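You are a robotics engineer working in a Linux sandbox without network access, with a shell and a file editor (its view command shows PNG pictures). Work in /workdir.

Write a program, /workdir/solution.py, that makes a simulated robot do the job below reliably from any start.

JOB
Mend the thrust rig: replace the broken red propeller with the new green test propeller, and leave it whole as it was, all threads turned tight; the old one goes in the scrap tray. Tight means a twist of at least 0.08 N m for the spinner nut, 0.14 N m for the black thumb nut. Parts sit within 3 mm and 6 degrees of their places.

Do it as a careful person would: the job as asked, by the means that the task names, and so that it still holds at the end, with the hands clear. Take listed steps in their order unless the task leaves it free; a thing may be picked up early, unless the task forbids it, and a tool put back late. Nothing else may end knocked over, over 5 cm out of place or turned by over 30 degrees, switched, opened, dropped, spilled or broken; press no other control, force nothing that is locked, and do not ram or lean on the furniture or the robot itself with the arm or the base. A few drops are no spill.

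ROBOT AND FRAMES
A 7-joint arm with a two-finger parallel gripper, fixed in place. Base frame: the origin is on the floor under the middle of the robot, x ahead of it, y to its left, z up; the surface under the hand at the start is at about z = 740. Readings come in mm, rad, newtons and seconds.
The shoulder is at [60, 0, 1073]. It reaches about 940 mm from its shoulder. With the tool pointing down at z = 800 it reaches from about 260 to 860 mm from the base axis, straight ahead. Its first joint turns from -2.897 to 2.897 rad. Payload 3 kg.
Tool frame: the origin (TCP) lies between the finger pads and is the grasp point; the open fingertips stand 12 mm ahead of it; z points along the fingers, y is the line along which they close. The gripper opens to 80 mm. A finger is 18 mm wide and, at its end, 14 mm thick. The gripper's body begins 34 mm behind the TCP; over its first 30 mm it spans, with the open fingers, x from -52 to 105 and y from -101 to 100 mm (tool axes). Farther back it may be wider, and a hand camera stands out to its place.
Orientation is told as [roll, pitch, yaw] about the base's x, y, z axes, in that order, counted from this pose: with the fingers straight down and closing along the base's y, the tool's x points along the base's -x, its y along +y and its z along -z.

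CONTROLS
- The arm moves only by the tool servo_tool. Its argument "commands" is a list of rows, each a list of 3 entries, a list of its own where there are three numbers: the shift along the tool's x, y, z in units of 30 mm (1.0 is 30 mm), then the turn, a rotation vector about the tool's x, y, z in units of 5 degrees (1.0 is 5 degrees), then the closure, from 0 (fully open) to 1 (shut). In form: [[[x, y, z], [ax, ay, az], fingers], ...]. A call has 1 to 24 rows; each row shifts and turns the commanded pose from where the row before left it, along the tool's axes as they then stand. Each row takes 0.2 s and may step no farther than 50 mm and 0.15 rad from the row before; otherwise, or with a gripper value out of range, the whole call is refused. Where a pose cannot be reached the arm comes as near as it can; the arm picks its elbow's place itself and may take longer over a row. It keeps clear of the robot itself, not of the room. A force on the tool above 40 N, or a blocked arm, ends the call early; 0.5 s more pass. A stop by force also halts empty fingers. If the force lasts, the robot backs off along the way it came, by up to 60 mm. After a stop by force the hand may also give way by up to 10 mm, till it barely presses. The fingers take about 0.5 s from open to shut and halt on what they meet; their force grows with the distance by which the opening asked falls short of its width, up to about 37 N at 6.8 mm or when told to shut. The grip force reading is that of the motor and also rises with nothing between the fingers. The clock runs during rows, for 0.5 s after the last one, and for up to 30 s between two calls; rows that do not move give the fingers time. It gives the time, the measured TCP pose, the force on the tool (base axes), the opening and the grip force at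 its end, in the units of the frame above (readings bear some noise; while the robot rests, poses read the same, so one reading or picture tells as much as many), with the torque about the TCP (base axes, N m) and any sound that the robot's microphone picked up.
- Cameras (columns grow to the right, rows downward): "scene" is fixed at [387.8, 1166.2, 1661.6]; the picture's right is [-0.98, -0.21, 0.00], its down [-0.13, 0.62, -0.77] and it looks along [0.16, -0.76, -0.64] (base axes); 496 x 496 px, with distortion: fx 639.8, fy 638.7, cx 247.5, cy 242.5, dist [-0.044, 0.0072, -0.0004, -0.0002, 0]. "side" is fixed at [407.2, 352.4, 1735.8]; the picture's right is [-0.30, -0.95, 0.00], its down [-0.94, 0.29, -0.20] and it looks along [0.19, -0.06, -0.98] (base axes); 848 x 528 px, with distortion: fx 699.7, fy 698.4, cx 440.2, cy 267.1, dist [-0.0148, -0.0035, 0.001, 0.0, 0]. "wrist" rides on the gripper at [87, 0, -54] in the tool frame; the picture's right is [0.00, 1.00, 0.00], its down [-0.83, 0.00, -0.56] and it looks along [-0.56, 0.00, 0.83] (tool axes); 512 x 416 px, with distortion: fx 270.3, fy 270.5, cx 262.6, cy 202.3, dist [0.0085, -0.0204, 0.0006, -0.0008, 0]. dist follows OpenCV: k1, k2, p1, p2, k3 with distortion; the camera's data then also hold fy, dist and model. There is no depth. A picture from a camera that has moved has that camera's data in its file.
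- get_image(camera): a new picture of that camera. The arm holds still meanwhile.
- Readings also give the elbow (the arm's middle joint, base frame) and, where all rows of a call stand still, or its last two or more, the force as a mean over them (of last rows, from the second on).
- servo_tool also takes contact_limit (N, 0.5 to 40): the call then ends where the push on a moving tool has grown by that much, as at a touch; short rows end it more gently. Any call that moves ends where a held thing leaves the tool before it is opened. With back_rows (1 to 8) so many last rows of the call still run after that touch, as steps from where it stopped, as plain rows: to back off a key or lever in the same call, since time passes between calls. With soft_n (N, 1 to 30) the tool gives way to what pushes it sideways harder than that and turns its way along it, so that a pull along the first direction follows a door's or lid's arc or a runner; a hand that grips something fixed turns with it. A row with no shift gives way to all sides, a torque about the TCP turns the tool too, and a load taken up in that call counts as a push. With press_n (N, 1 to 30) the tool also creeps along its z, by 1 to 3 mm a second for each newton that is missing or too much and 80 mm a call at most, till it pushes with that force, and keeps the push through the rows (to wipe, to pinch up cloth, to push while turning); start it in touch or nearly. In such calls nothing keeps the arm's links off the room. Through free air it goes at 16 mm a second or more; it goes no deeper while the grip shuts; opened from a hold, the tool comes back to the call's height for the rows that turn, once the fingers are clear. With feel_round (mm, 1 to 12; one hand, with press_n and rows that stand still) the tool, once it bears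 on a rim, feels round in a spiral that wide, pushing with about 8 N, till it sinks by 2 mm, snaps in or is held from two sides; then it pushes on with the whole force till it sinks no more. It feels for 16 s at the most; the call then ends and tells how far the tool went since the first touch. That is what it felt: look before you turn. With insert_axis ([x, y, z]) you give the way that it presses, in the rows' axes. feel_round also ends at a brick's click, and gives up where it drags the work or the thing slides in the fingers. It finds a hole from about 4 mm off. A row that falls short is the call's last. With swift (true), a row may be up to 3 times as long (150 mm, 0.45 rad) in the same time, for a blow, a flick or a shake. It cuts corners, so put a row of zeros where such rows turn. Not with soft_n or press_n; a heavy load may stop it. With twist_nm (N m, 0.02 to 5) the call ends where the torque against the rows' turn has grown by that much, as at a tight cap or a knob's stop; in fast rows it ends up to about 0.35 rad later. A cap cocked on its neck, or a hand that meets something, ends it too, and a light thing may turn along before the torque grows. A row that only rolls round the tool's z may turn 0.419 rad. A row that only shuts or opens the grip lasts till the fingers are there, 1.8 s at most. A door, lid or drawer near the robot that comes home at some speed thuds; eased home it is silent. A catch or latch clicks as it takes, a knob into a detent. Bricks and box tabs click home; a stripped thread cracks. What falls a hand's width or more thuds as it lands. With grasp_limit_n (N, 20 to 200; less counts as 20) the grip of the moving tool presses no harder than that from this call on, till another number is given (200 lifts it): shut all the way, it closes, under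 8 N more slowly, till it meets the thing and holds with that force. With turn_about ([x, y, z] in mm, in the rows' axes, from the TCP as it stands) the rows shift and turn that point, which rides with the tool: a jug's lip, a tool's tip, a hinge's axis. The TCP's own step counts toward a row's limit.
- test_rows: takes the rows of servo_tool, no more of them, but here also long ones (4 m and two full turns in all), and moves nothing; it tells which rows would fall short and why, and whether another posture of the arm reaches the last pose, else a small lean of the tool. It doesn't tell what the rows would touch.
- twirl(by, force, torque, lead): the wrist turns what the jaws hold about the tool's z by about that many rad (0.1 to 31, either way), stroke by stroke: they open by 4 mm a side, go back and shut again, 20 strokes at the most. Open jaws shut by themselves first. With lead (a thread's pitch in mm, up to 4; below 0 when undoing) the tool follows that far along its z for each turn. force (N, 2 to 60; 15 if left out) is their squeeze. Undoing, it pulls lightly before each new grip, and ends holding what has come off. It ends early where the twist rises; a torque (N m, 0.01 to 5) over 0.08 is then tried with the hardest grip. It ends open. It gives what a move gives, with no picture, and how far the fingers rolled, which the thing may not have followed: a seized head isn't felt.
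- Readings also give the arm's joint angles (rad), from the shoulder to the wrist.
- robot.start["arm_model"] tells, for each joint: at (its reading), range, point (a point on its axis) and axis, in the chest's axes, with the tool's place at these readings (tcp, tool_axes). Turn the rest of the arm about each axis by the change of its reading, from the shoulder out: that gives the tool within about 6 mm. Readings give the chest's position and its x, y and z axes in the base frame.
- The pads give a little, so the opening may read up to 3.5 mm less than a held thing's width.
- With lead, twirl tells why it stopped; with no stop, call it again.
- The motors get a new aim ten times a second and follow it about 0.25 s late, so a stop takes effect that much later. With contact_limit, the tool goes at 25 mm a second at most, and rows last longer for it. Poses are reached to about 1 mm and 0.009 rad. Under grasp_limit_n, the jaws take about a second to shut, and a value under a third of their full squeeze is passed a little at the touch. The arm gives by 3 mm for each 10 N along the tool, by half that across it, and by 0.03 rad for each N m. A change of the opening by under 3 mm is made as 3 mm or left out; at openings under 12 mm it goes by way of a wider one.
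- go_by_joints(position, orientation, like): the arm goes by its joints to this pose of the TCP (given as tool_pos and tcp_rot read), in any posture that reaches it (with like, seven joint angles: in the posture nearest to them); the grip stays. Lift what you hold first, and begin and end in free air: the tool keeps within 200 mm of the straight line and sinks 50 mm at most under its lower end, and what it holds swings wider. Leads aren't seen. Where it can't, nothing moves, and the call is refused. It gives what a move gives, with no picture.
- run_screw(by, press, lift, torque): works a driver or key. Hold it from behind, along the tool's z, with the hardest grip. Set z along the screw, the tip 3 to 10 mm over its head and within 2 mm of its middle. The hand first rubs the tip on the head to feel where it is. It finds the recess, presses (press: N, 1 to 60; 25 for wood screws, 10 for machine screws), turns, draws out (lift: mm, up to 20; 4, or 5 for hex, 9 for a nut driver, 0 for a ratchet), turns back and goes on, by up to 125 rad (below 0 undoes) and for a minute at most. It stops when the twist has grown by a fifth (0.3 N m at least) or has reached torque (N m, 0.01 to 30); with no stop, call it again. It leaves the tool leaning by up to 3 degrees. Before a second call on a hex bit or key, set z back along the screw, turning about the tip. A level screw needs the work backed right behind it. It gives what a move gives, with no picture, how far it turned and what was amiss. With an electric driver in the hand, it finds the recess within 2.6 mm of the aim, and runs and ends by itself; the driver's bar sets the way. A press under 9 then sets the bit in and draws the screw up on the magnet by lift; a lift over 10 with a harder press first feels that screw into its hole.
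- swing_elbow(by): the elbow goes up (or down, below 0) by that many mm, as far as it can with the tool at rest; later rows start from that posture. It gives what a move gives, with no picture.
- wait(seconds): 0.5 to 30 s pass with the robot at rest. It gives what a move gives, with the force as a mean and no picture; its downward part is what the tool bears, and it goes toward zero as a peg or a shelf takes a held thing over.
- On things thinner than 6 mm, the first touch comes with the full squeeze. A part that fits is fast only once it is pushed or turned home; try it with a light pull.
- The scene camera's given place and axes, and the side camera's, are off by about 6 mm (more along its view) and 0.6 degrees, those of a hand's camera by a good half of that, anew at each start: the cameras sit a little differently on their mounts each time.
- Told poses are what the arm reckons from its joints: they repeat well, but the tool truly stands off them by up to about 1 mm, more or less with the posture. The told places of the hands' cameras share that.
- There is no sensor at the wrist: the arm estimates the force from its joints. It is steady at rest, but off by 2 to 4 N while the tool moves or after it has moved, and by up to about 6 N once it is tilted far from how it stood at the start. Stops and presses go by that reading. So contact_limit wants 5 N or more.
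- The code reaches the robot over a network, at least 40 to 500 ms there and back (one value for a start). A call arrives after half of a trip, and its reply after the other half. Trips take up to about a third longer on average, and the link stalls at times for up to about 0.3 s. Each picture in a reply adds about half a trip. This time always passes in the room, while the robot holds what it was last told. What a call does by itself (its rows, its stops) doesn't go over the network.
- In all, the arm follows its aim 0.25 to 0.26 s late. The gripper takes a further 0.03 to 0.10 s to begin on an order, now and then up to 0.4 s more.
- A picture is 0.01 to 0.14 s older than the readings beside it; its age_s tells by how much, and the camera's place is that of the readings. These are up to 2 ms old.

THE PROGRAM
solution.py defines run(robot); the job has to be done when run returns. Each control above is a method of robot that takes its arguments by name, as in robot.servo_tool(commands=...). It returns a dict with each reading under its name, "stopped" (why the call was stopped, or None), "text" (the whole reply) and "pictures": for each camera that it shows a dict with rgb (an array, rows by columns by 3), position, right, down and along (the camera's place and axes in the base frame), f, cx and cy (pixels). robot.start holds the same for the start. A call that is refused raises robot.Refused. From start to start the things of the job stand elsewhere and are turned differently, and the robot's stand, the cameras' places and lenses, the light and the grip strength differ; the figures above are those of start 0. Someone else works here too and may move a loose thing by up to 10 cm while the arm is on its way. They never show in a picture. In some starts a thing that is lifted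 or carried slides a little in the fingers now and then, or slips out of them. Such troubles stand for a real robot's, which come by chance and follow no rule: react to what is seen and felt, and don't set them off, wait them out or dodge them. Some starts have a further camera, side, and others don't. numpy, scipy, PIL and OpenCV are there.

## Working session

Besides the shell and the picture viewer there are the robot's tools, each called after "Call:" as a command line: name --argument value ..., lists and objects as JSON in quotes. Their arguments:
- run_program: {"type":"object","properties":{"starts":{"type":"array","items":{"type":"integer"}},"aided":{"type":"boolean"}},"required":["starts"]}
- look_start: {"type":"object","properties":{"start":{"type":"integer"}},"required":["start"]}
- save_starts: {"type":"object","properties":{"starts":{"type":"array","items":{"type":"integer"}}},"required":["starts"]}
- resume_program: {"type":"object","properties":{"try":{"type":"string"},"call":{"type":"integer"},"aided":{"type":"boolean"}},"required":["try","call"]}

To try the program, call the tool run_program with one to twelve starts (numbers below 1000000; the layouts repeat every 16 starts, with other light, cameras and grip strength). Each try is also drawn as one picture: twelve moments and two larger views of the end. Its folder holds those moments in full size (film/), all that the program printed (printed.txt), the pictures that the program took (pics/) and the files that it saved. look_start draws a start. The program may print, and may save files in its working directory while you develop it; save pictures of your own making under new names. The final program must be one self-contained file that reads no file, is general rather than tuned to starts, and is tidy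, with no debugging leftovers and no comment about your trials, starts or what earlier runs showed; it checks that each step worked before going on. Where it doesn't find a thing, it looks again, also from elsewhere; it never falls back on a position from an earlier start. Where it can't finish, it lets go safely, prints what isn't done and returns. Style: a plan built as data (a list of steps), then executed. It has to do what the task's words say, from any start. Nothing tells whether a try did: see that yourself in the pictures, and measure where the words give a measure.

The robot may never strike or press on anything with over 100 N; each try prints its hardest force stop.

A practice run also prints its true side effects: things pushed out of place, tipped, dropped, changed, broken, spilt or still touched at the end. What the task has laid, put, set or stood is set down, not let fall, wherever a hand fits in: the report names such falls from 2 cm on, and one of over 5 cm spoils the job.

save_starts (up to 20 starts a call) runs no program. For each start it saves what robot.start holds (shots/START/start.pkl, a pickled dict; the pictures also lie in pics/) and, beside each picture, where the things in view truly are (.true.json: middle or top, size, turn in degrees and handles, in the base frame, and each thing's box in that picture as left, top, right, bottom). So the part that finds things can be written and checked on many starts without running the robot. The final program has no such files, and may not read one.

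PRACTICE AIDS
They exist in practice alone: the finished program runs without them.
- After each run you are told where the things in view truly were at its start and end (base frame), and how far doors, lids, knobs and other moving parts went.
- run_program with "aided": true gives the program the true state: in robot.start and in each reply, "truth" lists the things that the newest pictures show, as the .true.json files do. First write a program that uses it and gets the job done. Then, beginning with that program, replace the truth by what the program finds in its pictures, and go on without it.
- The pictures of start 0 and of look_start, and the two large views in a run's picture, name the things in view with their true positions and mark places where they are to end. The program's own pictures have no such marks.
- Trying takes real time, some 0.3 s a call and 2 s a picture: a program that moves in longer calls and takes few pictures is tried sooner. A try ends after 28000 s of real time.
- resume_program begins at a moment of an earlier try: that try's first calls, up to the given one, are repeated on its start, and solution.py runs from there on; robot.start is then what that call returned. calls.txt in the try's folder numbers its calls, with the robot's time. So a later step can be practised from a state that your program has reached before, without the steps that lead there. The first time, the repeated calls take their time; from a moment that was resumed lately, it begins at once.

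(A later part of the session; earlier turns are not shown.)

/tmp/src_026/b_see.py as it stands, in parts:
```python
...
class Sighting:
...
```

Call:
run_program --starts '[0,1,2,4,5,7,8,9,10,13,14,15]' --aided true

```text
start 0: the program ran to its end; ended at 1312 s after 744 calls; force stops 0; side effects: none; picture: runs/027_start0/film.png
truly, at the start (base frame, mm): green test propeller middle [540.0, 96.0, 762.0], turned -78.0 degrees; propeller guard middle [625.0, 412.0, 850.0], turned -90.0 degrees; spinner nut middle [625.0, 412.0, 826.0], turned -90.0 degrees; black thumb nut middle [625.0, 330.0, 850.0], turned -90.0 degrees; black thumb nut middle [625.0, 494.0, 850.0], turned -90.0 degrees; broken red propeller middle [634.0, 418.0, 811.0], turned -145.0 degrees; scrap tray top [686.0, 221.0, 744.0], turned 92.0 degrees; propeller peg middle [540.0, 96.0, 753.0], turned -78.0 degrees
truly, at the end (base frame, mm): green test propeller middle [626.0, 412.0, 811.0], turned -92.0 degrees; propeller guard middle [626.0, 413.0, 850.0], turned -90.0 degrees; spinner nut middle [625.0, 412.0, 826.0], turned -155.0 degrees; black thumb nut middle [625.0, 330.0, 850.0], turned 156.0 degrees; black thumb nut middle [625.0, 494.0, 850.0], turned -120.0 degrees; broken red propeller middle [676.0, 232.0, 748.0], turned -88.0 degrees; scrap tray top [686.0, 221.0, 744.0], turned 92.0 degrees; propeller peg middle [540.0, 96.0, 753.0], turned -78.0 degrees; scrap tray middle [686.0, 221.0, 755.0], turned 92.0 degrees
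take off the far thumb nut: the far thumb nut slipped from the fingers
take off the far thumb nut: stopped in row 3: the held thing left the tool; the commanded pose is now the measured one
take off the guard: the guard slipped from the fingers
put the guard on its posts: the guard slipped from the fingers
put the guard on its posts: the guard does not show clearly
The rig is mended.

start 1: the program ran to its end; ended at 1898 s after 894 calls; force stops 2, the hardest at 40 N; side effects: none; picture: runs/027_start1/film.png
truly, at the start (base frame, mm): green test propeller middle [681.0, 66.0, 762.0], turned -111.0 degrees; propeller guard middle [675.0, 412.0, 850.0], turned -90.0 degrees; spinner nut middle [675.0, 412.0, 826.0], turned -90.0 degrees; black thumb nut middle [675.0, 330.0, 850.0], turned -90.0 degrees; black thumb nut middle [675.0, 494.0, 850.0], turned -90.0 degrees; broken red propeller middle [684.0, 418.0, 811.0], turned -145.0 degrees; scrap tray top [579.0, 241.0, 744.0], turned -177.0 degrees
truly, at the end (base frame, mm): green test propeller middle [676.0, 412.0, 811.0], turned -144.0 degrees; propeller guard middle [675.0, 412.0, 850.0], turned -90.0 degrees; spinner nut middle [675.0, 412.0, 826.0], turned -107.0 degrees; black thumb nut middle [675.0, 330.0, 850.0], turned -101.0 degrees; black thumb nut middle [675.0, 494.0, 850.0], turned -161.0 degrees; broken red propeller middle [575.0, 228.0, 748.0], turned -176.0 degrees; scrap tray top [579.0, 241.0, 744.0], turned -177.0 degrees; scrap tray middle [579.0, 241.0, 755.0], turned -177.0 degrees; propeller peg middle [681.0, 66.0, 753.0], turned -111.0 degrees
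put the red propeller in the scrap tray: the red propeller slipped from the fingers
put the red propeller in the scrap tray: stopped in row 1: the force on the tool passed its limit at 40 N (the readings are from after the stop); the commanded pose is now the measured one
put the red propeller in the scrap tray: the jaws did not get the red propeller
put the red propeller in the scrap tray: the jaws did not get the red propeller
put the red propeller in the scrap tray: stopped in row 2: the force on the tool passed its limit at 40 N (the readings are from after the stop); the commanded pose is now the measured one
put the red propeller in the scrap tray: the jaws did not get the red propeller
put the red propeller in the scrap tray: the jaws did not get the red propeller
screw the near thumb nut on tight: the near thumb nut slipped from the fingers
screw the far thumb nut on tight: the far thumb nut slipped from the fingers
The rig is mended.

start 2: the program ran to its end; ended at 885 s after 417 calls; force stops 0; side effects: ts broken was dropped, not set down; picture: runs/027_start2/film.png
truly, at the start (base frame, mm): green test propeller middle [630.0, 231.0, 762.0], turned -81.0 degrees; propeller guard middle [725.0, 412.0, 850.0], turned -90.0 degrees; spinner nut middle [725.0, 412.0, 826.0], turned -90.0 degrees; black thumb nut middle [725.0, 330.0, 850.0], turned -90.0 degrees; black thumb nut middle [725.0, 494.0, 850.0], turned -90.0 degrees; broken red propeller middle [734.0, 418.0, 811.0], turned -145.0 degrees; scrap tray top [790.0, 90.0, 744.0], turned -90.0 degrees
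truly, at the end (base frame, mm): green test propeller middle [630.0, 231.0, 762.0], turned -81.0 degrees; propeller guard middle [524.0, 411.0, 751.0], turned -90.0 degrees; spinner nut middle [657.0, 98.0, 750.0], turned -179.0 degrees; black thumb nut middle [511.0, 570.0, 746.0], turned -179.0 degrees; black thumb nut middle [502.0, 257.0, 746.0], turned -56.0 degrees; broken red propeller middle [692.0, 419.0, 752.0], turned -156.0 degrees; scrap tray top [790.0, 90.0, 744.0], turned -90.0 degrees; propeller peg middle [630.0, 231.0, 753.0], turned -81.0 degrees; timer battery middle [650.0, 640.0, 751.0], turned -82.0 degrees; timer cover middle [798.0, 642.0, 758.0], turned 0.0 degrees; thrust rig leaflet middle [991.0, 320.0, 873.0], turned -83.0 degrees; scrap tray middle [790.0, 90.0, 755.0], turned -90.0 degrees
put the red propeller in the scrap tray: the red propeller slipped from the fingers
put the red propeller in the scrap tray: the jaws did not get the red propeller
put the red propeller in the scrap tray: the jaws did not get the red propeller
put the red propeller in the scrap tray: the jaws did not get the red propeller
put the red propeller in the scrap tray: the jaws did not get the red propeller
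put the red propeller in the scrap tray: the jaws did not get the red propeller
put the red propeller in the scrap tray: the jaws did not get the red propeller
put the red propeller in the scrap tray: the jaws did not get the red propeller
Stopped at "put the red propeller in the scrap tray": GiveUp('8 tries failed').
Not done: put the red propeller in the scrap tray; put the green propeller on the shaft; look over the rig with its new propeller; screw the spinner nut on tight; put the guard on its posts; look over the rig with its guard; screw the near thumb nut on tight; screw the far thumb nut on tight; check the guard; take the hand clear.

start 4: the program ran to its end; ended at 1002 s after 519 calls; force stops 0; side effects: none; picture: runs/027_start4/film.png
truly, at the start (base frame, mm): green test propeller middle [528.0, 253.0, 762.0], turned -72.0 degrees; propeller guard middle [675.0, 462.0, 850.0], turned -90.0 degrees; spinner nut middle [675.0, 462.0, 826.0], turned -90.0 degrees; black thumb nut middle [675.0, 380.0, 850.0], turned -90.0 degrees; black thumb nut middle [675.0, 544.0, 850.0], turned -90.0 degrees; broken red propeller middle [684.0, 468.0, 811.0], turned -145.0 degrees; scrap tray top [740.0, 140.0, 744.0], turned -90.0 degrees; propeller peg middle [528.0, 253.0, 753.0], turned -72.0 degrees
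truly, at the end (base frame, mm): 
take off the near thumb nut: the near thumb nut slipped from the fingers
put the guard on its posts: the guard slipped from the fingers
put the guard on its posts: there is no room for the hand at the guard
put the guard on its posts: there is no room for the hand at the guard
put the guard on its posts: there is no room for the hand at the guard
put the guard on its posts: there is no room for the hand at the guard
put the guard on its posts: there is no room for the hand at the guard
put the guard on its posts: there is no room for the hand at the guard
put the guard on its posts: there is no room for the hand at the guard
Stopped at "put the guard on its posts": GiveUp('8 tries failed').
Not done: put the guard on its posts; look over the rig with its guard; screw the near thumb nut on tight; screw the far thumb nut on tight; check the guard; take the hand clear.

start 5: the program ran to its end; ended at 2548 s after 1209 calls; force stops 0; side effects: none; picture: runs/027_start5/film.png
truly, at the start (base frame, mm): green test propeller middle [651.0, 120.0, 762.0], turned -92.0 degrees; propeller guard middle [725.0, 412.0, 850.0], turned -90.0 degrees; spinner nut middle [725.0, 412.0, 826.0], turned -90.0 degrees; black thumb nut middle [725.0, 330.0, 850.0], turned -90.0 degrees; black thumb nut middle [725.0, 494.0, 850.0], turned -90.0 degrees; broken red propeller middle [734.0, 418.0, 811.0], turned -145.0 degrees; scrap tray top [790.0, 90.0, 744.0], turned -90.0 degrees; propeller peg middle [651.0, 120.0, 753.0], turned -92.0 degrees
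truly, at the end (base frame, mm): green test propeller middle [726.0, 412.0, 811.0], turned -144.0 degrees; propeller guard middle [725.0, 412.0, 850.0], turned -90.0 degrees; spinner nut middle [725.0, 412.0, 826.0], turned -18.0 degrees; black thumb nut middle [725.0, 330.0, 850.0], turned 138.0 degrees; black thumb nut middle [510.0, 575.0, 750.0], turned -118.0 degrees; broken red propeller middle [781.0, 101.0, 748.0], turned -93.0 degrees; scrap tray top [790.0, 90.0, 744.0], turned -90.0 degrees
take off the near thumb nut: the near thumb nut slipped from the fingers
take off the far thumb nut: the far thumb nut slipped from the fingers
take off the spinner nut: the spinner nut slipped from the fingers
screw the spinner nut on tight: the jaws did not get the spinner nut
screw the spinner nut on tight: the jaws did not get the spinner nut
screw the spinner nut on tight: the jaws did not get the spinner nut
screw the far thumb nut on tight: the far thumb nut is not to be seen
screw the far thumb nut on tight: the far thumb nut is not to be seen
screw the far thumb nut on tight: the far thumb nut is not to be seen
screw the far thumb nut on tight: the far thumb nut is not to be seen
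screw the far thumb nut on tight: the far thumb nut is not to be seen
screw the far thumb nut on tight: the far thumb nut is not to be seen
screw the far thumb nut on tight: the far thumb nut is not to be seen
screw the far thumb nut on tight: the far thumb nut is not to be seen
Stopped at "screw the far thumb nut on tight": GiveUp('8 tries failed').
Not done: screw the far thumb nut on tight; check the guard; take the hand clear.

start 7: the program ran to its end; ended at 1348 s after 749 calls; force stops 0; side effects: none; picture: runs/027_start7/film.png
truly, at the start (base frame, mm): green test propeller middle [595.0, 191.0, 762.0], turned -122.0 degrees; propeller guard middle [675.0, 462.0, 850.0], turned -90.0 degrees; spinner nut middle [675.0, 462.0, 826.0], turned -90.0 degrees; black thumb nut middle [675.0, 380.0, 850.0], turned -90.0 degrees; black thumb nut middle [675.0, 544.0, 850.0], turned -90.0 degrees; broken red propeller middle [684.0, 468.0, 811.0], turned -145.0 degrees; scrap tray top [729.0, 216.0, 744.0], turned -102.0 degrees
truly, at the end (base frame, mm): green test propeller middle [676.0, 462.0, 811.0], turned -144.0 degrees; propeller guard middle [676.0, 461.0, 850.0], turned -90.0 degrees; spinner nut middle [675.0, 462.0, 826.0], turned -151.0 degrees; black thumb nut middle [675.0, 380.0, 850.0], turned 158.0 degrees; black thumb nut middle [675.0, 544.0, 850.0], turned -15.0 degrees; broken red propeller middle [726.0, 228.0, 748.0], turned -119.0 degrees; scrap tray top [729.0, 216.0, 744.0], turned -102.0 degrees; propeller peg middle [594.0, 195.0, 753.0], turned -119.0 degrees; scrap tray middle [729.0, 216.0, 755.0], turned -102.0 degrees
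take off the near thumb nut: the near thumb nut slipped from the fingers
take off the spinner nut: the spinner nut slipped from the fingers
put the green propeller on the shaft: the green propeller slipped from the fingers
put the green propeller on the shaft: the jaws did not get the green propeller
put the green propeller on the shaft: the jaws did not get the green propeller
The rig is mended.

start 8: the program ran to its end; ended at 926 s after 520 calls; force stops 0; side effects: none; picture: runs/027_start8/film.png
truly, at the start (base frame, mm): green test propeller middle [593.0, 330.0, 762.0], turned -79.0 degrees; propeller guard middle [433.0, 592.0, 850.0], turned -45.0 degrees; spinner nut middle [433.0, 592.0, 826.0], turned -45.0 degrees; black thumb nut middle [491.0, 534.0, 850.0], turned -45.0 degrees; black thumb nut middle [375.0, 650.0, 850.0], turned -45.0 degrees; broken red propeller middle [435.0, 603.0, 811.0], turned -100.0 degrees; scrap tray top [707.0, 410.0, 744.0], turned -45.0 degrees
truly, at the end (base frame, mm): green test propeller middle [434.0, 592.0, 811.0], turned -85.0 degrees; propeller guard middle [352.0, 521.0, 761.0], turned -71.0 degrees; spinner nut middle [433.0, 592.0, 826.0], turned -97.0 degrees; black thumb nut middle [473.0, 380.0, 750.0], turned 11.0 degrees; black thumb nut middle [218.0, 592.0, 746.0], turned -135.0 degrees; broken red propeller middle [707.0, 388.0, 748.0], turned 125.0 degrees; scrap tray top [707.0, 410.0, 744.0], turned -45.0 degrees; timer battery middle [219.0, 700.0, 751.0], turned -37.0 degrees; timer cover middle [322.0, 806.0, 758.0], turned 45.0 degrees; propeller peg middle [593.0, 330.0, 753.0], turned -79.0 degrees; scrap tray middle [707.0, 410.0, 755.0], turned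 -45.0 degrees; thrust rig leaflet middle [717.0, 733.0, 873.0], turned -46.0 degrees
take off the near thumb nut: the near thumb nut slipped from the fingers
screw the spinner nut on tight: the spinner nut is not where it was seen
put the guard on its posts: the guard slipped from the fingers
put the guard on its posts: there is no room for the hand at the guard
put the guard on its posts: there is no room for the hand at the guard
put the guard on its posts: there is no room for the hand at the guard
put the guard on its posts: there is no room for the hand at the guard
put the guard on its posts: there is no room for the hand at the guard
put the guard on its posts: there is no room for the hand at the guard
put the guard on its posts: there is no room for the hand at the guard
Stopped at "put the guard on its posts": GiveUp('8 tries failed').
Not done: put the guard on its posts; look over the rig with its guard; screw the near thumb nut on tight; screw the far thumb nut on tight; check the guard; take the hand clear.

start 9: the program ran to its end; ended at 974 s after 542 calls; force stops 0; side effects: none; picture: runs/027_start9/film.png
truly, at the start (base frame, mm): green test propeller middle [499.0, 103.0, 762.0], turned -96.0 degrees; propeller guard middle [625.0, 362.0, 850.0], turned -90.0 degrees; spinner nut middle [625.0, 362.0, 826.0], turned -90.0 degrees; black thumb nut middle [625.0, 280.0, 850.0], turned -90.0 degrees; black thumb nut middle [625.0, 444.0, 850.0], turned -90.0 degrees; broken red propeller middle [634.0, 368.0, 811.0], turned -145.0 degrees; scrap tray top [690.0, 40.0, 744.0], turned -90.0 degrees; propeller peg middle [499.0, 103.0, 753.0], turned -96.0 degrees
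truly, at the end (base frame, mm): green test propeller middle [625.0, 362.0, 811.0], turned -144.0 degrees; propeller guard middle [489.0, 361.0, 755.0], turned -90.0 degrees; spinner nut middle [625.0, 362.0, 826.0], turned -99.0 degrees; black thumb nut middle [476.0, 518.0, 746.0], turned 180.0 degrees; black thumb nut middle [418.0, 202.0, 746.0], turned 179.0 degrees; broken red propeller middle [683.0, 54.0, 748.0], turned -92.0 degrees; scrap tray top [690.0, 40.0, 744.0], turned -90.0 degrees; timer battery middle [550.0, 590.0, 751.0], turned -82.0 degrees; propeller peg middle [499.0, 103.0, 753.0], turned -96.0 degrees; timer cover middle [698.0, 592.0, 758.0], turned 0.0 degrees; thrust rig leaflet middle [907.0, 288.0, 873.0], turned -95.0 degrees; scrap tray middle [690.0, 40.0, 755.0], turned -90.0 degrees
take off the near thumb nut: the near thumb nut slipped from the fingers
take off the guard: the guard slipped from the fingers
put the guard on its posts: the guard slipped from the fingers
put the guard on its posts: there is no room for the hand at the guard
put the guard on its posts: there is no room for the hand at the guard
put the guard on its posts: there is no room for the hand at the guard
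put the guard on its posts: there is no room for the hand at the guard
put the guard on its posts: there is no room for the hand at the guard
put the guard on its posts: there is no room for the hand at the guard
put the guard on its posts: there is no room for the hand at the guard
Stopped at "put the guard on its posts": GiveUp('8 tries failed').
Not done: put the guard on its posts; look over the rig with its guard; screw the near thumb nut on tight; screw the far thumb nut on tight; check the guard; take the hand clear.

start 10: the program ran to its end; ended at 453 s after 252 calls; force stops 0; side effects: none; picture: runs/027_start10/film.png
truly, at the start (base frame, mm): green test propeller middle [334.0, 398.0, 762.0], turned -70.0 degrees; propeller guard middle [292.0, 663.0, 850.0], turned -45.0 degrees; spinner nut middle [292.0, 663.0, 826.0], turned -45.0 degrees; black thumb nut middle [350.0, 605.0, 850.0], turned -45.0 degrees; black thumb nut middle [234.0, 721.0, 850.0], turned -45.0 degrees; broken red propeller middle [294.0, 674.0, 811.0], turned -100.0 degrees; scrap tray top [566.0, 481.0, 744.0], turned -45.0 degrees; propeller peg middle [334.0, 398.0, 753.0], turned -70.0 degrees
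truly, at the end (base frame, mm): green test propeller middle [334.0, 398.0, 762.0], turned -70.0 degrees; propeller guard middle [220.0, 592.0, 761.0], turned -50.0 degrees; spinner nut middle [292.0, 663.0, 826.0], turned -45.0 degrees; black thumb nut middle [76.0, 663.0, 746.0], turned -136.0 degrees; black thumb nut middle [6.0, 599.0, 746.0], turned -132.0 degrees; broken red propeller middle [291.0, 674.0, 811.0], turned -84.0 degrees; scrap tray top [566.0, 481.0, 744.0], turned -45.0 degrees; timer battery middle [78.0, 771.0, 751.0], turned -37.0 degrees; propeller peg middle [334.0, 398.0, 753.0], turned -70.0 degrees; timer cover middle [181.0, 877.0, 758.0], turned 45.0 degrees; scrap tray middle [566.0, 481.0, 755.0], turned -45.0 degrees; thrust rig leaflet middle [580.0, 779.0, 873.0], turned -44.0 degrees
take off the guard: the guard slipped from the fingers
take off the guard: there is no room for the hand at the guard
take off the guard: there is no room for the hand at the guard
take off the guard: there is no room for the hand at the guard
take off the guard: there is no room for the hand at the guard
take off the guard: there is no room for the hand at the guard
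take off the guard: there is no room for the hand at the guard
take off the guard: there is no room for the hand at the guard
Stopped at "take off the guard": GiveUp('8 tries failed').
Not done: take off the guard; note how the blades stand; look over the open rig; take off the spinner nut; put the red propeller in the scrap tray; put the green propeller on the shaft; look over the rig with its new propeller; screw the spinner nut on tight; put the guard on its posts; look over the rig with its guard; screw the near thumb nut on tight; screw the far thumb nut on tight; check the guard; take the hand clear.

start 13: the program ran to its end; ended at 1332 s after 734 calls; force stops 0; side effects: none; picture: runs/027_start13/film.png
truly, at the start (base frame, mm): green test propeller middle [513.0, 225.0, 762.0], turned -74.0 degrees; propeller guard middle [675.0, 412.0, 850.0], turned -90.0 degrees; spinner nut middle [675.0, 412.0, 826.0], turned -90.0 degrees; black thumb nut middle [675.0, 330.0, 850.0], turned -90.0 degrees; black thumb nut middle [675.0, 494.0, 850.0], turned -90.0 degrees; broken red propeller middle [684.0, 418.0, 811.0], turned -145.0 degrees; scrap tray top [740.0, 90.0, 744.0], turned -90.0 degrees
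truly, at the end (base frame, mm): green test propeller middle [676.0, 412.0, 811.0], turned -120.0 degrees; propeller guard middle [675.0, 412.0, 850.0], turned -90.0 degrees; spinner nut middle [675.0, 412.0, 826.0], turned -102.0 degrees; black thumb nut middle [675.0, 330.0, 850.0], turned -132.0 degrees; black thumb nut middle [675.0, 494.0, 850.0], turned 124.0 degrees; broken red propeller middle [730.0, 102.0, 748.0], turned -88.0 degrees; scrap tray top [740.0, 90.0, 744.0], turned -90.0 degrees; propeller peg middle [513.0, 225.0, 753.0], turned -74.0 degrees; scrap tray middle [740.0, 90.0, 755.0], turned -90.0 degrees
take off the near thumb nut: the near thumb nut slipped from the fingers
take off the far thumb nut: the far thumb nut slipped from the fingers
put the guard on its posts: the guard slipped from the fingers
The rig is mended.

start 14: the program ran to its end; ended at 1670 s after 819 calls; force stops 0; side effects: none; picture: runs/027_start14/film.png
truly, at the start (base frame, mm): green test propeller middle [627.0, 192.0, 762.0], turned -84.0 degrees; propeller guard middle [725.0, 412.0, 850.0], turned -90.0 degrees; spinner nut middle [725.0, 412.0, 826.0], turned -90.0 degrees; black thumb nut middle [725.0, 330.0, 850.0], turned -90.0 degrees; black thumb nut middle [725.0, 494.0, 850.0], turned -90.0 degrees; broken red propeller middle [734.0, 418.0, 811.0], turned -145.0 degrees; scrap tray top [782.0, 176.0, 744.0], turned 98.0 degrees; propeller peg middle [627.0, 192.0, 753.0], turned -84.0 degrees
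truly, at the end (base frame, mm): green test propeller middle [726.0, 412.0, 811.0], turned -141.0 degrees; propeller guard middle [725.0, 411.0, 850.0], turned -90.0 degrees; spinner nut middle [725.0, 412.0, 826.0], turned -166.0 degrees; black thumb nut middle [725.0, 330.0, 850.0], turned 154.0 degrees; black thumb nut middle [725.0, 494.0, 850.0], turned -2.0 degrees; broken red propeller middle [770.0, 185.0, 748.0], turned -81.0 degrees; scrap tray top [782.0, 176.0, 744.0], turned 98.0 degrees; propeller peg middle [627.0, 192.0, 753.0], turned -84.0 degrees; scrap tray middle [782.0, 176.0, 755.0], turned 98.0 degrees
take off the far thumb nut: the far thumb nut slipped from the fingers
put the green propeller on the shaft: the green propeller slipped from the fingers
put the green propeller on the shaft: stopped in row 3: the held thing left the tool; the commanded pose is now the measured one
put the green propeller on the shaft: the jaws did not get the green propeller
put the guard on its posts: the guard slipped from the fingers
The rig is mended.

start 15: the program ran to its end; ended at 1004 s after 446 calls; force stops 1, the hardest at 40 N; side effects: none; picture: runs/027_start15/film.png
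truly, at the start (base frame, mm): green test propeller middle [500.0, 397.0, 762.0], turned -36.0 degrees; propeller guard middle [363.0, 663.0, 850.0], turned -45.0 degrees; spinner nut middle [363.0, 663.0, 826.0], turned -45.0 degrees; black thumb nut middle [421.0, 605.0, 850.0], turned -45.0 degrees; black thumb nut middle [305.0, 721.0, 850.0], turned -45.0 degrees; broken red propeller middle [365.0, 674.0, 811.0], turned -100.0 degrees; scrap tray top [636.0, 481.0, 744.0], turned -45.0 degrees; propeller peg middle [500.0, 397.0, 753.0], turned -36.0 degrees
truly, at the end (base frame, mm): green test propeller middle [323.0, 578.0, 744.0], turned -49.0 degrees; propeller guard middle [223.0, 519.0, 751.0], turned -45.0 degrees; spinner nut middle [82.0, 596.0, 750.0], turned -133.0 degrees; black thumb nut middle [146.0, 663.0, 746.0], turned -132.0 degrees; black thumb nut middle [365.0, 446.0, 746.0], turned -134.0 degrees; broken red propeller middle [638.0, 466.0, 748.0], turned 136.0 degrees; scrap tray top [636.0, 481.0, 744.0], turned -45.0 degrees; propeller peg middle [500.0, 397.0, 753.0], turned -36.0 degrees; scrap tray middle [636.0, 481.0, 755.0], turned -45.0 degrees; timer battery middle [148.0, 771.0, 751.0], turned -37.0 degrees; thrust rig leaflet middle [588.0, 803.0, 873.0], turned -52.0 degrees; timer cover middle [252.0, 877.0, 758.0], turned 45.0 degrees
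take off the near thumb nut: the near thumb nut slipped from the fingers
put the green propeller on the shaft: the green propeller slipped from the fingers
put the green propeller on the shaft: the jaws did not get the green propeller
put the green propeller on the shaft: the jaws did not get the green propeller
put the green propeller on the shaft: stopped in row 1: the force on the tool passed its limit at 40 N (the readings are from after the stop); the commanded pose is now the measured one
put the green propeller on the shaft: the jaws did not get the green propeller
put the green propeller on the shaft: the jaws did not get the green propeller
put the green propeller on the shaft: the jaws did not get the green propeller
put the green propeller on the shaft: stopped in row 9: the force on the tool changed by as much as was asked; the commanded pose now lies on the row's line, as far along as the tool got
Stopped at "put the green propeller on the shaft": GiveUp('8 tries failed').
Not done: put the green propeller on the shaft; look over the rig with its new propeller; screw the spinner nut on tight; put the guard on its posts; look over the rig with its guard; screw the near thumb nut on tight; screw the far thumb nut on tight; check the guard; take the hand clear.
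```

```bash
cd /workdir; cat > dev/rec.sh <<'E'
#!/bin/bash
# rec.sh run from to [pattern] [n]
sed -n "/$2/,/$3/p" /workdir/runs/$1/log.txt | grep -E "${4:-look<|grip|= |!!!|STOP|stopped|grab}" | sed 's/  */ /g;s/<take_off//;s/<screw_on//;s/Sighting(place=//g;s/, length=0.0, width=0.0//;s/\(\.[0-9][0-9]\)[0-9]\+/\1/g;s/stopped in row/STOP/;s/the force on the tool changed by.*/(contact)/;s/the torque grew.*/(twist)/;s/ q[-0-9.,]* / /;s/ Tz [-0-9.]*//;s/, eye=.*//;s/(the readings are.*//' | head -${5:-60} | cut -c1-180
E
chmod +x dev/rec.sh; dev/rec.sh 027_start2 DROPAT 'Not done' '' 52; echo; dev/rec.sh 027_start15 'DROPAT green' 'Not done' '' 60
```

```text
!!!! put the red propeller in the scrap tray: the red propeller slipped from the fingers
 289 591.0 v049 look<look_at<confirm wrist [('scrap tra', [790, 90, 755], -90, 0)]
 = find_tray ([791.05, 90.58, 763.9 ]), yaw=1.53, score=0.90)
 291 595.3 v050 look<look_at<confirm wrist [('broken re', [692, 419, 752], -156, 0)]
 = find_propeller ([692.17, 416.44, 746.9 ]), yaw=-2.70, score=(0.21), length=(107.91), width=(19.80))
 293 597.1 v051 look<look_at<confirm wrist [('broken re', [692, 419, 752], -156, 0)]
 = find_propeller ([691.67, 416.59, 746.9 ]), yaw=-2.70, score=(0.22), length=(107.29), width=(18.88))
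 296 600.2 v052 look<overviews<find_fallen wrist [('broken re', [692, 419, 752], -156, 0)]
 = find_propeller ([689.21, 416.66, 751.9 ]), yaw=-2.70, score=(0.21), length=(105.13), width=(18.87))
 = roomiest (([687.93, 416.59, 763.46]), 3.22, ([ 0.03, -0.3 , -0. ]))
 297 602.0 grab<hold<scrap [635.5 412.5 916.4] y-0.01 [ 0.2 -0.2] F [0.3 1.2 0.1] op 43.9 g 0.1 
 298 605.5 travel<grab<hold [640.5 412.2 916.3] y3.23 [ 1.6 -17. ] F [-1. -0.6 -0.2] op 43.9 g 0.0 
 299 611.1 creep<travel<grab conta=12 [675.9 415.5 803.5] y3.23 [ 1.6 -16.9] F [-1.3 -0.6 2.1] op 43.9 g 0.0 
 300 613.2 creep<travel<grab conta=12 [684. 416.9 775.4] y3.23 [ 1.6 -16.9] F [-0.5 0.8 -0.6] op 43.9 g 0.0 
 301 614.8 grab<hold<scrap conta=7 [684.4 416.8 775.3] y3.23 [ 1.5 -17. ] F [-1.2 0. 0.2] op 43.9 g 0.1 STOP 4: (contact)
 302 616.4 grip<grab<hold grasp=200 [684.4 416.5 775.4] y3.23 [ 1.5 -17. ] F [-1.3 -0.1 -0.1] op 0.0 g 26.1 
!!!! put the red propeller in the scrap tray: the jaws did not get the red propeller
 308 631.0 v054 look<look_at<confirm wrist [('scrap tra', [790, 90, 755], -90, 0)]
 = find_tray ([791.05, 90.58, 763.9 ]), yaw=1.53, score=0.90)
 310 635.5 v055 look<look_at<confirm wrist [('broken re', [692, 419, 752], -156, 0)]
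 = find_propeller ([691.87, 416.42, 746.9 ]), yaw=-2.70, score=(0.22), length=(107.29), width=(18.61))
 313 638.5 v056 look<overviews<find_fallen wrist [('broken re', [692, 419, 752], -156, 0)]
 = find_propeller ([689.05, 416.41, 751.9 ]), yaw=-2.70, score=(0.21), length=(105.39), width=(19.09))
 = roomiest (([687.54, 416.37, 764.06]), 3.22, ([ 0.04, -0.5 , -0. ]))
 314 640.3 grab<hold<scrap [634.9 411.7 917.4] y0.00 [0.2 0.1] F [ 1.2 1. -0.9] op 43.9 g 0.1 
 315 644.3 travel<grab<hold [598.8 408.6 928. ] y3.22 [ 2.4 -28.3] F [-0.9 0.2 -1.1] op 43.9 g 0.0 
 316 649.9 creep<travel<grab conta=12 [656.1 413.5 822.3] y3.22 [ 2.4 -28.3] F [-0.5 -0.8 1.2] op 43.9 g 0.0 
 317 653.0 creep<travel<grab conta=12 [682. 416.1 776.2] y3.22 [ 2.2 -28.3] F [-2.2 -0.1 4.2] op 43.9 g 0.1 
 318 654.3 grab<hold<scrap conta=7 [681.6 416.3 776.3] y3.22 [ 2.3 -28.2] F [-1.4 -0.2 2.3] op 43.9 g 0.0 STOP 3: (contact)
 319 655.7 grip<grab<hold grasp=200 [682.1 415.6 775.4] y3.23 [ 2.5 -28.3] F [-0.5 -0.2 0.8] op 0.0 g 29.3 
!!!! put the red propeller in the scrap tray: the jaws did not get the red propeller
 325 671.5 v058 look<look_at<confirm wrist [('scrap tra', [790, 90, 755], -90, 0)]
 = find_tray ([791.05, 90.58, 763.9 ]), yaw=1.53, score=0.90)
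 327 675.9 v059 look<look_at<confirm wrist [('broken re', [692, 419, 752], -156, 0)]
 = find_propeller ([691.57, 416.44, 746.9 ]), yaw=-2.70, score=(0.22), length=(107.29), width=(18.86))
 330 679.1 v060 look<overviews<find_fallen wrist [('broken re', [692, 419, 752], -156, 0)]
 = find_propeller ([689.14, 416.57, 751.9 ]), yaw=-2.70, score=(0.21), length=(106.02), width=(19.05))
 = roomiest (([687.24, 416.42, 764.09]), 0.08, ([ 0.04, -0.52, 0. ]))
 331 680.9 grab<hold<scrap [634.8 411.9 916.8] y0.00 [ 0. -0.] F [-0.4 0.4 -0.4] op 43.9 g 0.0 
 332 683.4 travel<grab<hold [593.3 408. 929.5] y0.09 [ 2.8 -29.8] F [ 1. 0.3 -0.8] op 43.9 g 0.0 
 333 689.0 creep<travel<grab conta=12 [652.3 413.3 827.3] y0.08 [ 2.7 -29.8] F [-1.3 -1. 0.6] op 43.9 g 0.1 
 334 692.4 creep<travel<grab conta=12 [681.2 415.3 776.4] y0.08 [ 2.7 -29.8] F [0. 0. 0.8] op 43.9 g 0.1 
 335 694.0 grab<hold<scrap conta=7 [681.3 415.9 776. ] y0.09 [ 2.4 -29.7] F [-0.7 -0.3 1.5] op 43.9 g 0.0 STOP 4: (contact)
 336 695.4 grip<grab<hold grasp=200 [681.5 415.6 776. ] y0.09 [ 2.6 -29.7] F [-0.4 -0.1 0.7] op 0.0 g 26.7 
!!!! put the red propeller in the scrap tray: the jaws did not get the red propeller
 342 709.7 v062 look<look_at<confirm wrist [('scrap tra', [790, 90, 755], -90, 0)]
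 = find_tray ([791.05, 90.58, 763.9 ]), yaw=1.53, score=0.90)
 344 714.2 v063 look<look_at<confirm wrist [('broken re', [692, 419, 752], -156, 0)]
 = find_propeller ([691.82, 416.45, 746.9 ]), yaw=-2.70, score=(0.22), length=(107.63), width=(19.17))
 347 717.2 v064 look<overviews<find_fallen wrist [('broken re', [692, 419, 752], -156, 0)]
 = find_propeller ([689.11, 416.27, 751.9 ]), yaw=-2.70, score=(0.21), length=(106.02), width=(19.06))
 = roomiest (([687.03, 416.39, 769.02]), 3.22, ([ 0.06, -0.7 , -0. ]))

!!!! put the green propeller on the shaft: the green propeller slipped from the fingers
 339 752.5 v064 look<look_at<confirm wrist [('green tes', [309, 586, 744], -58, 0), ('p guard', [223, 519, 751], -45, 0)]
 = find_propeller ([310.73, 582.06, 746.7 ]), yaw=2.13, score=(0.71), length=(126.65), width=(18.81))
 342 756.2 v065 look<overviews<find_fallen wrist [('green tes', [309, 586, 744], -58, 0)]
 = find_propeller ([308.68, 581.54, 751.7 ]), yaw=2.13, score=(0.71), length=(124.13), width=(17.98))
 = roomiest (([310.73, 582.06, 760.2 ]), 1.43, ([ 0., -0., 0.]))
 343 758.7 grab<lay_free<pick_propeller [298.1 599. 916. ] y0.78 [-0.2 0. ] F [1.2 0.6 0.4] op 43.5 g 0.1 
 344 761.5 travel<grab<lay_free [310.4 581.9 907. ] y1.44 [-0.1 -0.2] F [0. 1.5 2.4] op 43.5 g 0.1 
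 345 767.3 creep<travel<grab conta=12 [310.6 582.3 787.2] y1.44 [-0.1 -0.2] F [1.3 0.8 2. ] op 43.5 g 0.0 
 346 769.1 creep<travel<grab conta=12 [310.3 582.4 772. ] y1.44 [-0.1 -0.2] F [-0.2 1.5 2. ] op 43.5 g 0.1 
 347 771.8 grab<lay_free<pick_propeller conta=7 [310.4 582.7 760.8] y1.44 [-0.1 -0.2] F [-0.1 1.5 2.5] op 43.5 g 0.0 
 348 773.5 grip<grab<lay_free grasp=200 [310.6 583.4 761.8] y1.44 [ 0. -0.] F [0.8 1.7 5. ] op 0.0 g 33.5 
!!!! put the green propeller on the shaft: the jaws did not get the green propeller
 354 786.9 v067 look<look_at<confirm wrist [('green tes', [314, 580, 744], -61, 0), ('p guard', [223, 519, 751], -45, 0)]
 = find_propeller ([314.82, 576.97, 746.7 ]), yaw=2.07, score=(0.71), length=(127.76), width=(19.10))
 357 790.8 v068 look<overviews<find_fallen wrist [('green tes', [314, 580, 744], -61, 0)]
 = find_propeller ([312.99, 576.54, 751.7 ]), yaw=2.07, score=(0.72), length=(124.63), width=(18.07))
 = roomiest (([314.82, 576.97, 760.2 ]), 1.37, ([ 0., -0., 0.]))
 358 793.2 grab<lay_free<pick_propeller [297.8 599.5 916.4] y0.78 [-0.2 0. ] F [0.7 2.2 1.6] op 44.1 g 0.0 
 359 795.9 travel<grab<lay_free [315.3 577.1 907.3] y1.38 [-0.2 0.2] F [1.6 2.3 1.3] op 44.1 g 0.0 
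 360 801.7 creep<travel<grab conta=12 [315. 577.3 787.1] y1.38 [-0.2 0.2] F [1.4 2.1 2.4] op 44.1 g 0.0 
 361 803.5 creep<travel<grab conta=12 [314.6 576.6 772. ] y1.38 [-0.2 0.2] F [0.7 0.9 0.9] op 44.1 g 0.0 
 362 806.3 grab<lay_free<pick_propeller conta=7 [314.8 577.2 761. ] y1.38 [-0.2 0.2] F [0.3 1. 1.8] op 44.1 g 0.1 STOP 9: (contact)
 363 807.9 grip<grab<lay_free grasp=200 [315.4 577.3 761.9] y1.38 [-0.2 0.2] F [0.3 0.9 3.2] op 0.0 g 33.1 
!!!! put the green propeller on the shaft: the jaws did not get the green propeller
 369 820.7 v070 look<look_at<confirm wrist [('green tes', [314, 578, 744], -57, 0), ('p guard', [223, 519, 751], -45, 0)]
 = find_propeller ([316.2 , 573.66, 746.7 ]), yaw=2.15, score=(0.76), length=(126.77), width=(18.99))
 372 824.5 v071 look<overviews<find_fallen wrist [('green tes', [314, 578, 744], -57, 0)]
 = find_propeller ([314.07, 573.45, 751.7 ]), yaw=2.15, score=(0.76), length=(123.67), width=(17.83))
 = roomiest (([316.2 , 573.66, 760.2 ]), 4.59, ([-0., 0., 0.]))
 373 826.9 grab<lay_free<pick_propeller [297.8 599.9 916.7] y0.78 [-0.1 0.1] F [0.4 0.3 0.7] op 43.8 g 0.1 
 374 830.2 travel<grab<lay_free [316.3 573.3 906.5] y4.60 [ 0. -0.] F [1.1 2.4 0.7] op 43.8 g 0.1 
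 375 836.0 creep<travel<grab conta=12 [316.6 572.7 786.3] y4.60 [ 0. -0.] F [0. 1.3 1.3] op 43.8 g 0.0 
 376 837.7 creep<travel<grab conta=12 [316.7 573.4 772.1] y4.60 [ 0. -0.] F [0.5 0.8 2.3] op 43.8 g 0.0 
 377 840.6 grab<lay_free<pick_propeller conta=7 [317.2 573.2 760.8] y4.60 [ 0. -0.] F [0.7 2.1 2.9] op 43.8 g 0.2 STOP 9: (contact)
 378 841.9 grip<grab<lay_free grasp=200 [317.2 572.9 762.2] y4.60 [ 0.1 -0. ] F [0.5 0.9 5.7] op 0.0 g 33.1 STOP 1: the force on the tool passed its limit at 40 N 
!!!! put the green propeller on the shaft: STOP 1: the force on the tool passed its limit at 40 N 
 384 855.4 v073 look<look_at<confirm wrist [('green tes', [317, 576, 744], -53, 0), ('p guard', [223, 519, 751], -45, 0)]
 = find_propeller ([319.07, 571.4 , 746.7 ]), yaw=2.23, score=(0.77), length=(126.40), width=(19.10))
 387 859.6 v074 look<overviews<find_fallen wrist [('green tes', [317, 576, 744], -53, 0)]
 = find_propeller ([316.61, 571.4 , 751.7 ]), yaw=2.23, score=(0.76), length=(123.77), width=(17.91))
 = roomiest (([319.06, 570.95, 761.39]), 1.53, ([ 0.15, -0.01, 0. ]))
 388 861.8 grab<lay_free<pick_propeller [297.4 598.7 917.2] y0.79 [ 0. -0.] F [1.2 1.2 0.2] op 43.5 g 0.0 
 389 865.2 travel<grab<lay_free [318.3 549.2 906.4] y1.53 [ 8.7 -0.7] F [1.1 1.8 1.4] op 43.5 g 0.1 
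 390 871.0 creep<travel<grab conta=12 [318.9 567.4 788.6] y1.53 [ 8.7 -0.7] F [0.8 1.9 2.4] op 43.5 g 0.0 
 391 872.8 creep<travel<grab conta=12 [319.1 569.5 773.1] y1.53 [ 8.7 -0.7] F [0.6 0.7 1.6] op 43.5 g 0.1 
 392 875.8 grab<lay_free<pick_propeller conta=7 [319.5 570.9 761.7] y1.53 [ 8.7 -0.7] F [2.1 2. 2.2] op 43.5 g 0.0 
 393 877.4 grip<grab<lay_free grasp=200 [319.4 570.8 761.8] y1.53 [ 8.7 -0.7] F [1.6 1.6 2.5] op 0.0 g 24.0 
!!!! put the green propeller on the shaft: the jaws did not get the green propeller
 399 891.0 v076 look<look_at<confirm wrist [('green tes', [323, 578, 744], -49, 0), ('p guard', [223, 519, 751], -45, 0)]
 = find_propeller ([325.91, 574.01, 746.7 ]), yaw=2.28, score=(0.60), length=(126.63), width=(19.69))
 402 895.1 v077 look<overviews<find_fallen wrist [('green tes', [323, 578, 744], -49, 0)]
 = find_propeller ([323.72, 573.61, 751.7 ]), yaw=2.28, score=(0.60), length=(124.06), width=(18.54))
 = roomiest (([324. , 574.31, 757.82]), 2.98, ([-0.11, -0.69, 0. ]))
 403 897.5 grab<lay_free<pick_propeller [298.4 599.2 917.2] y0.79 [ 0.4 -0. ] F [1. 1. 1.9] op 44.1 g 0.0 
 404 901.6 travel<grab<lay_free [172.3 599.2 938.8] y2.98 [ -6.7 -39.8] F [2.4 0.4 1.3] op 44.1 g 0.0 
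 405 907.4 creep<travel<grab conta=12 [247.9 586.8 849.7] y2.98 [ -6.7 -39.8] F [2.1 1.2 1.6] op 44.1 g 0.1 
 406 913.0 creep<travel<grab conta=12 [316.5 575.4 767.5] y2.98 [ -6.7 -39.8] F [0.8 0.4 2.1] op 44.1 g 0.0 
 407 915.2 grab<lay_free<pick_propeller conta=7 [318.2 575.5 765.8] y2.98 [ -6.3 -39.9] F [0.7 0.6 3.3] op 44.1 g 0.1 STOP 6: (contact)
 408 916.7 grip<grab<lay_free grasp=200 [317.7 574.7 765.9] y2.99 [ -6.6 -40. ] F [0.7 1.1 1.9] op 0.0 g 33.0 
```

```bash
cd /workdir; ls; wc -l src/*; cat dev/build.sh; cat src/a_head.py
```

```text
__pycache__
dev
keep
pics
runs
shots
solution.py
src
start0
view
  101 src/a_head.py
  373 src/b_see.py
  221 src/c_arm.py
 1052 src/d_job.py
 1747 total
#!/bin/bash
cd /workdir; cat src/a_head.py src/b_see.py src/c_arm.py src/d_job.py > solution.py
[ "$1" = clean ] || cat dev/trace.py $2 >> solution.py
python -m py_compile solution.py && wc -l solution.py
"""Mend the thrust rig: swap the broken red propeller for the green one.

The job is the list PLAN at the end of this file. Lengths are in mm, angles in
rad, places in the base frame. Heights of parts count from the bench top.
"""
from contextlib import suppress
from dataclasses import dataclass
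from itertools import product

import cv2
import numpy as np
from scipy import ndimage
from scipy.spatial.transform import Rotation

UP = np.array([0.0, 0.0, 1.0])
NO_TILT = np.zeros(3)

# The rig, as built.
BENCH = 740.0                      # first guess; a touch on the guard sets it right
GUARD_SEAT = 99.0                  # the guard's underside on its posts
GUARD_THICK, GUARD_TALL = 5.0, 22.0
GUARD_RINGS = ((66.0, 70.0), (40.0, 44.0))
BAR_HALF, SPOKE_HALF = 8.0, 2.7
POST_SPAN, STUD_TOP = 82.0, 113.5
HUB_SEAT, HUB_TALL, HUB_WIDE = 66.0, 9.3, 14.0
SHAFT_TOP = 81.7
PLATE_TOP = 6.0
PEG_SEAT = 18.0
TRAY_SIZE, TRAY_FLOOR, TRAY_RIM = (170.0, 110.0), 4.0, 30.0
LEAD = 0.8                         # of all three threads

# Upright solids: x and y of the middle, half length, half width, rounding, bottom, top. The rig's x points back.
FITTINGS = [(0, 0, 72, 105, 0, 0, PLATE_TOP),
            (-46, -45, 17, 25, 0, 0, 17), (29, 0, 39, 8, 0, 0, 42), (36, 49, 15, 19, 0, 0, 14),
            (0, 0, 0, 0, 19, 28, 46), (0, 0, 0, 0, 15, 46, HUB_SEAT), (0, 0, 0, 0, 3, HUB_SEAT, SHAFT_TOP),
            (0, POST_SPAN, 0, 0, 6.5, 0, STUD_TOP), (0, -POST_SPAN, 0, 0, 6.5, 0, STUD_TOP)]
TRAY = ([(0, 0, TRAY_SIZE[0] / 2, TRAY_SIZE[1] / 2, 0, 0, TRAY_FLOOR)]
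        + [(side * TRAY_SIZE[0] / 2, 0, 0, TRAY_SIZE[1] / 2, 2, 0, TRAY_RIM) for side in (1, -1)]
        + [(0, side * TRAY_SIZE[1] / 2, TRAY_SIZE[0] / 2, 0, 2, 0, TRAY_RIM) for side in (1, -1)])
CLUTTER = 38.0                     # the height allowed for whatever else lies on the bench

# The hand, as boxes in its own frame that reach back without end: x from and to, y from and to, the front's z.
HAND = [(-22, 22, -103, 103, -34), (-53, -22, -18, 18, -43), (22, 70, -8, 8, -68), (70, 106, -15, 15, -48),
        (-47, 47, -103, 47, -108), (-110, 110, -110, 110, -148)]
TIP = 12.0                         # fingertips ahead of the TCP
PITCH_RANGE = (-0.7, 0.52)         # how far the hand can lean back and ahead with its fingers on the bench
LIGHT, WRENCH, FIRM = 20, 36, 200  # grip limits: to run a nut down, to pull it up, to carry


class Trouble(Exception):
    """Something went wrong that a step may try again."""


class GiveUp(Exception):
    """The job cannot go on."""


def turn(vector):
    return Rotation.from_rotvec(vector).as_matrix()


def spin(angle):
    return turn(UP * angle)


def heading(angle):
    return np.array([np.cos(angle), np.sin(angle), 0.0])


def at_height(place, z):
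    return np.array([place[0], place[1], z], float)


def apart(a, b):
    return float(np.hypot(a[0] - b[0], a[1] - b[1]))


def distances(points, place):
    return np.hypot(points[..., 0] - place[0], points[..., 1] - place[1])


def direction(vector):
    return float(np.arctan2(vector[1], vector[0]))


def nearest_angle(angle, to, period=2 * np.pi):
    return angle + period * np.round((to - angle) / period)


def fill(solids, foot=(0, 0, 0), yaw=0.0):
    """Points all through these solids, set up at `foot`."""
    points = []
    for x, y, long, wide, rounding, bottom, top in solids:
        spans = (-long - rounding, long + rounding), (-wide - rounding, wide + rounding), (bottom, top)
        ticks = [np.linspace(low, high, int((high - low) / 5) + 2) for low, high in spans]
        grid = np.stack(np.meshgrid(*ticks), -1).reshape(-1, 3)
        beyond = np.linalg.norm(np.maximum(np.abs(grid[:, :2]) - (long, wide), 0), axis=1)
        points.append(grid[beyond <= rounding + 1.5] + (x, y, 0))
    return np.concatenate(points) @ spin(yaw).T + foot
```

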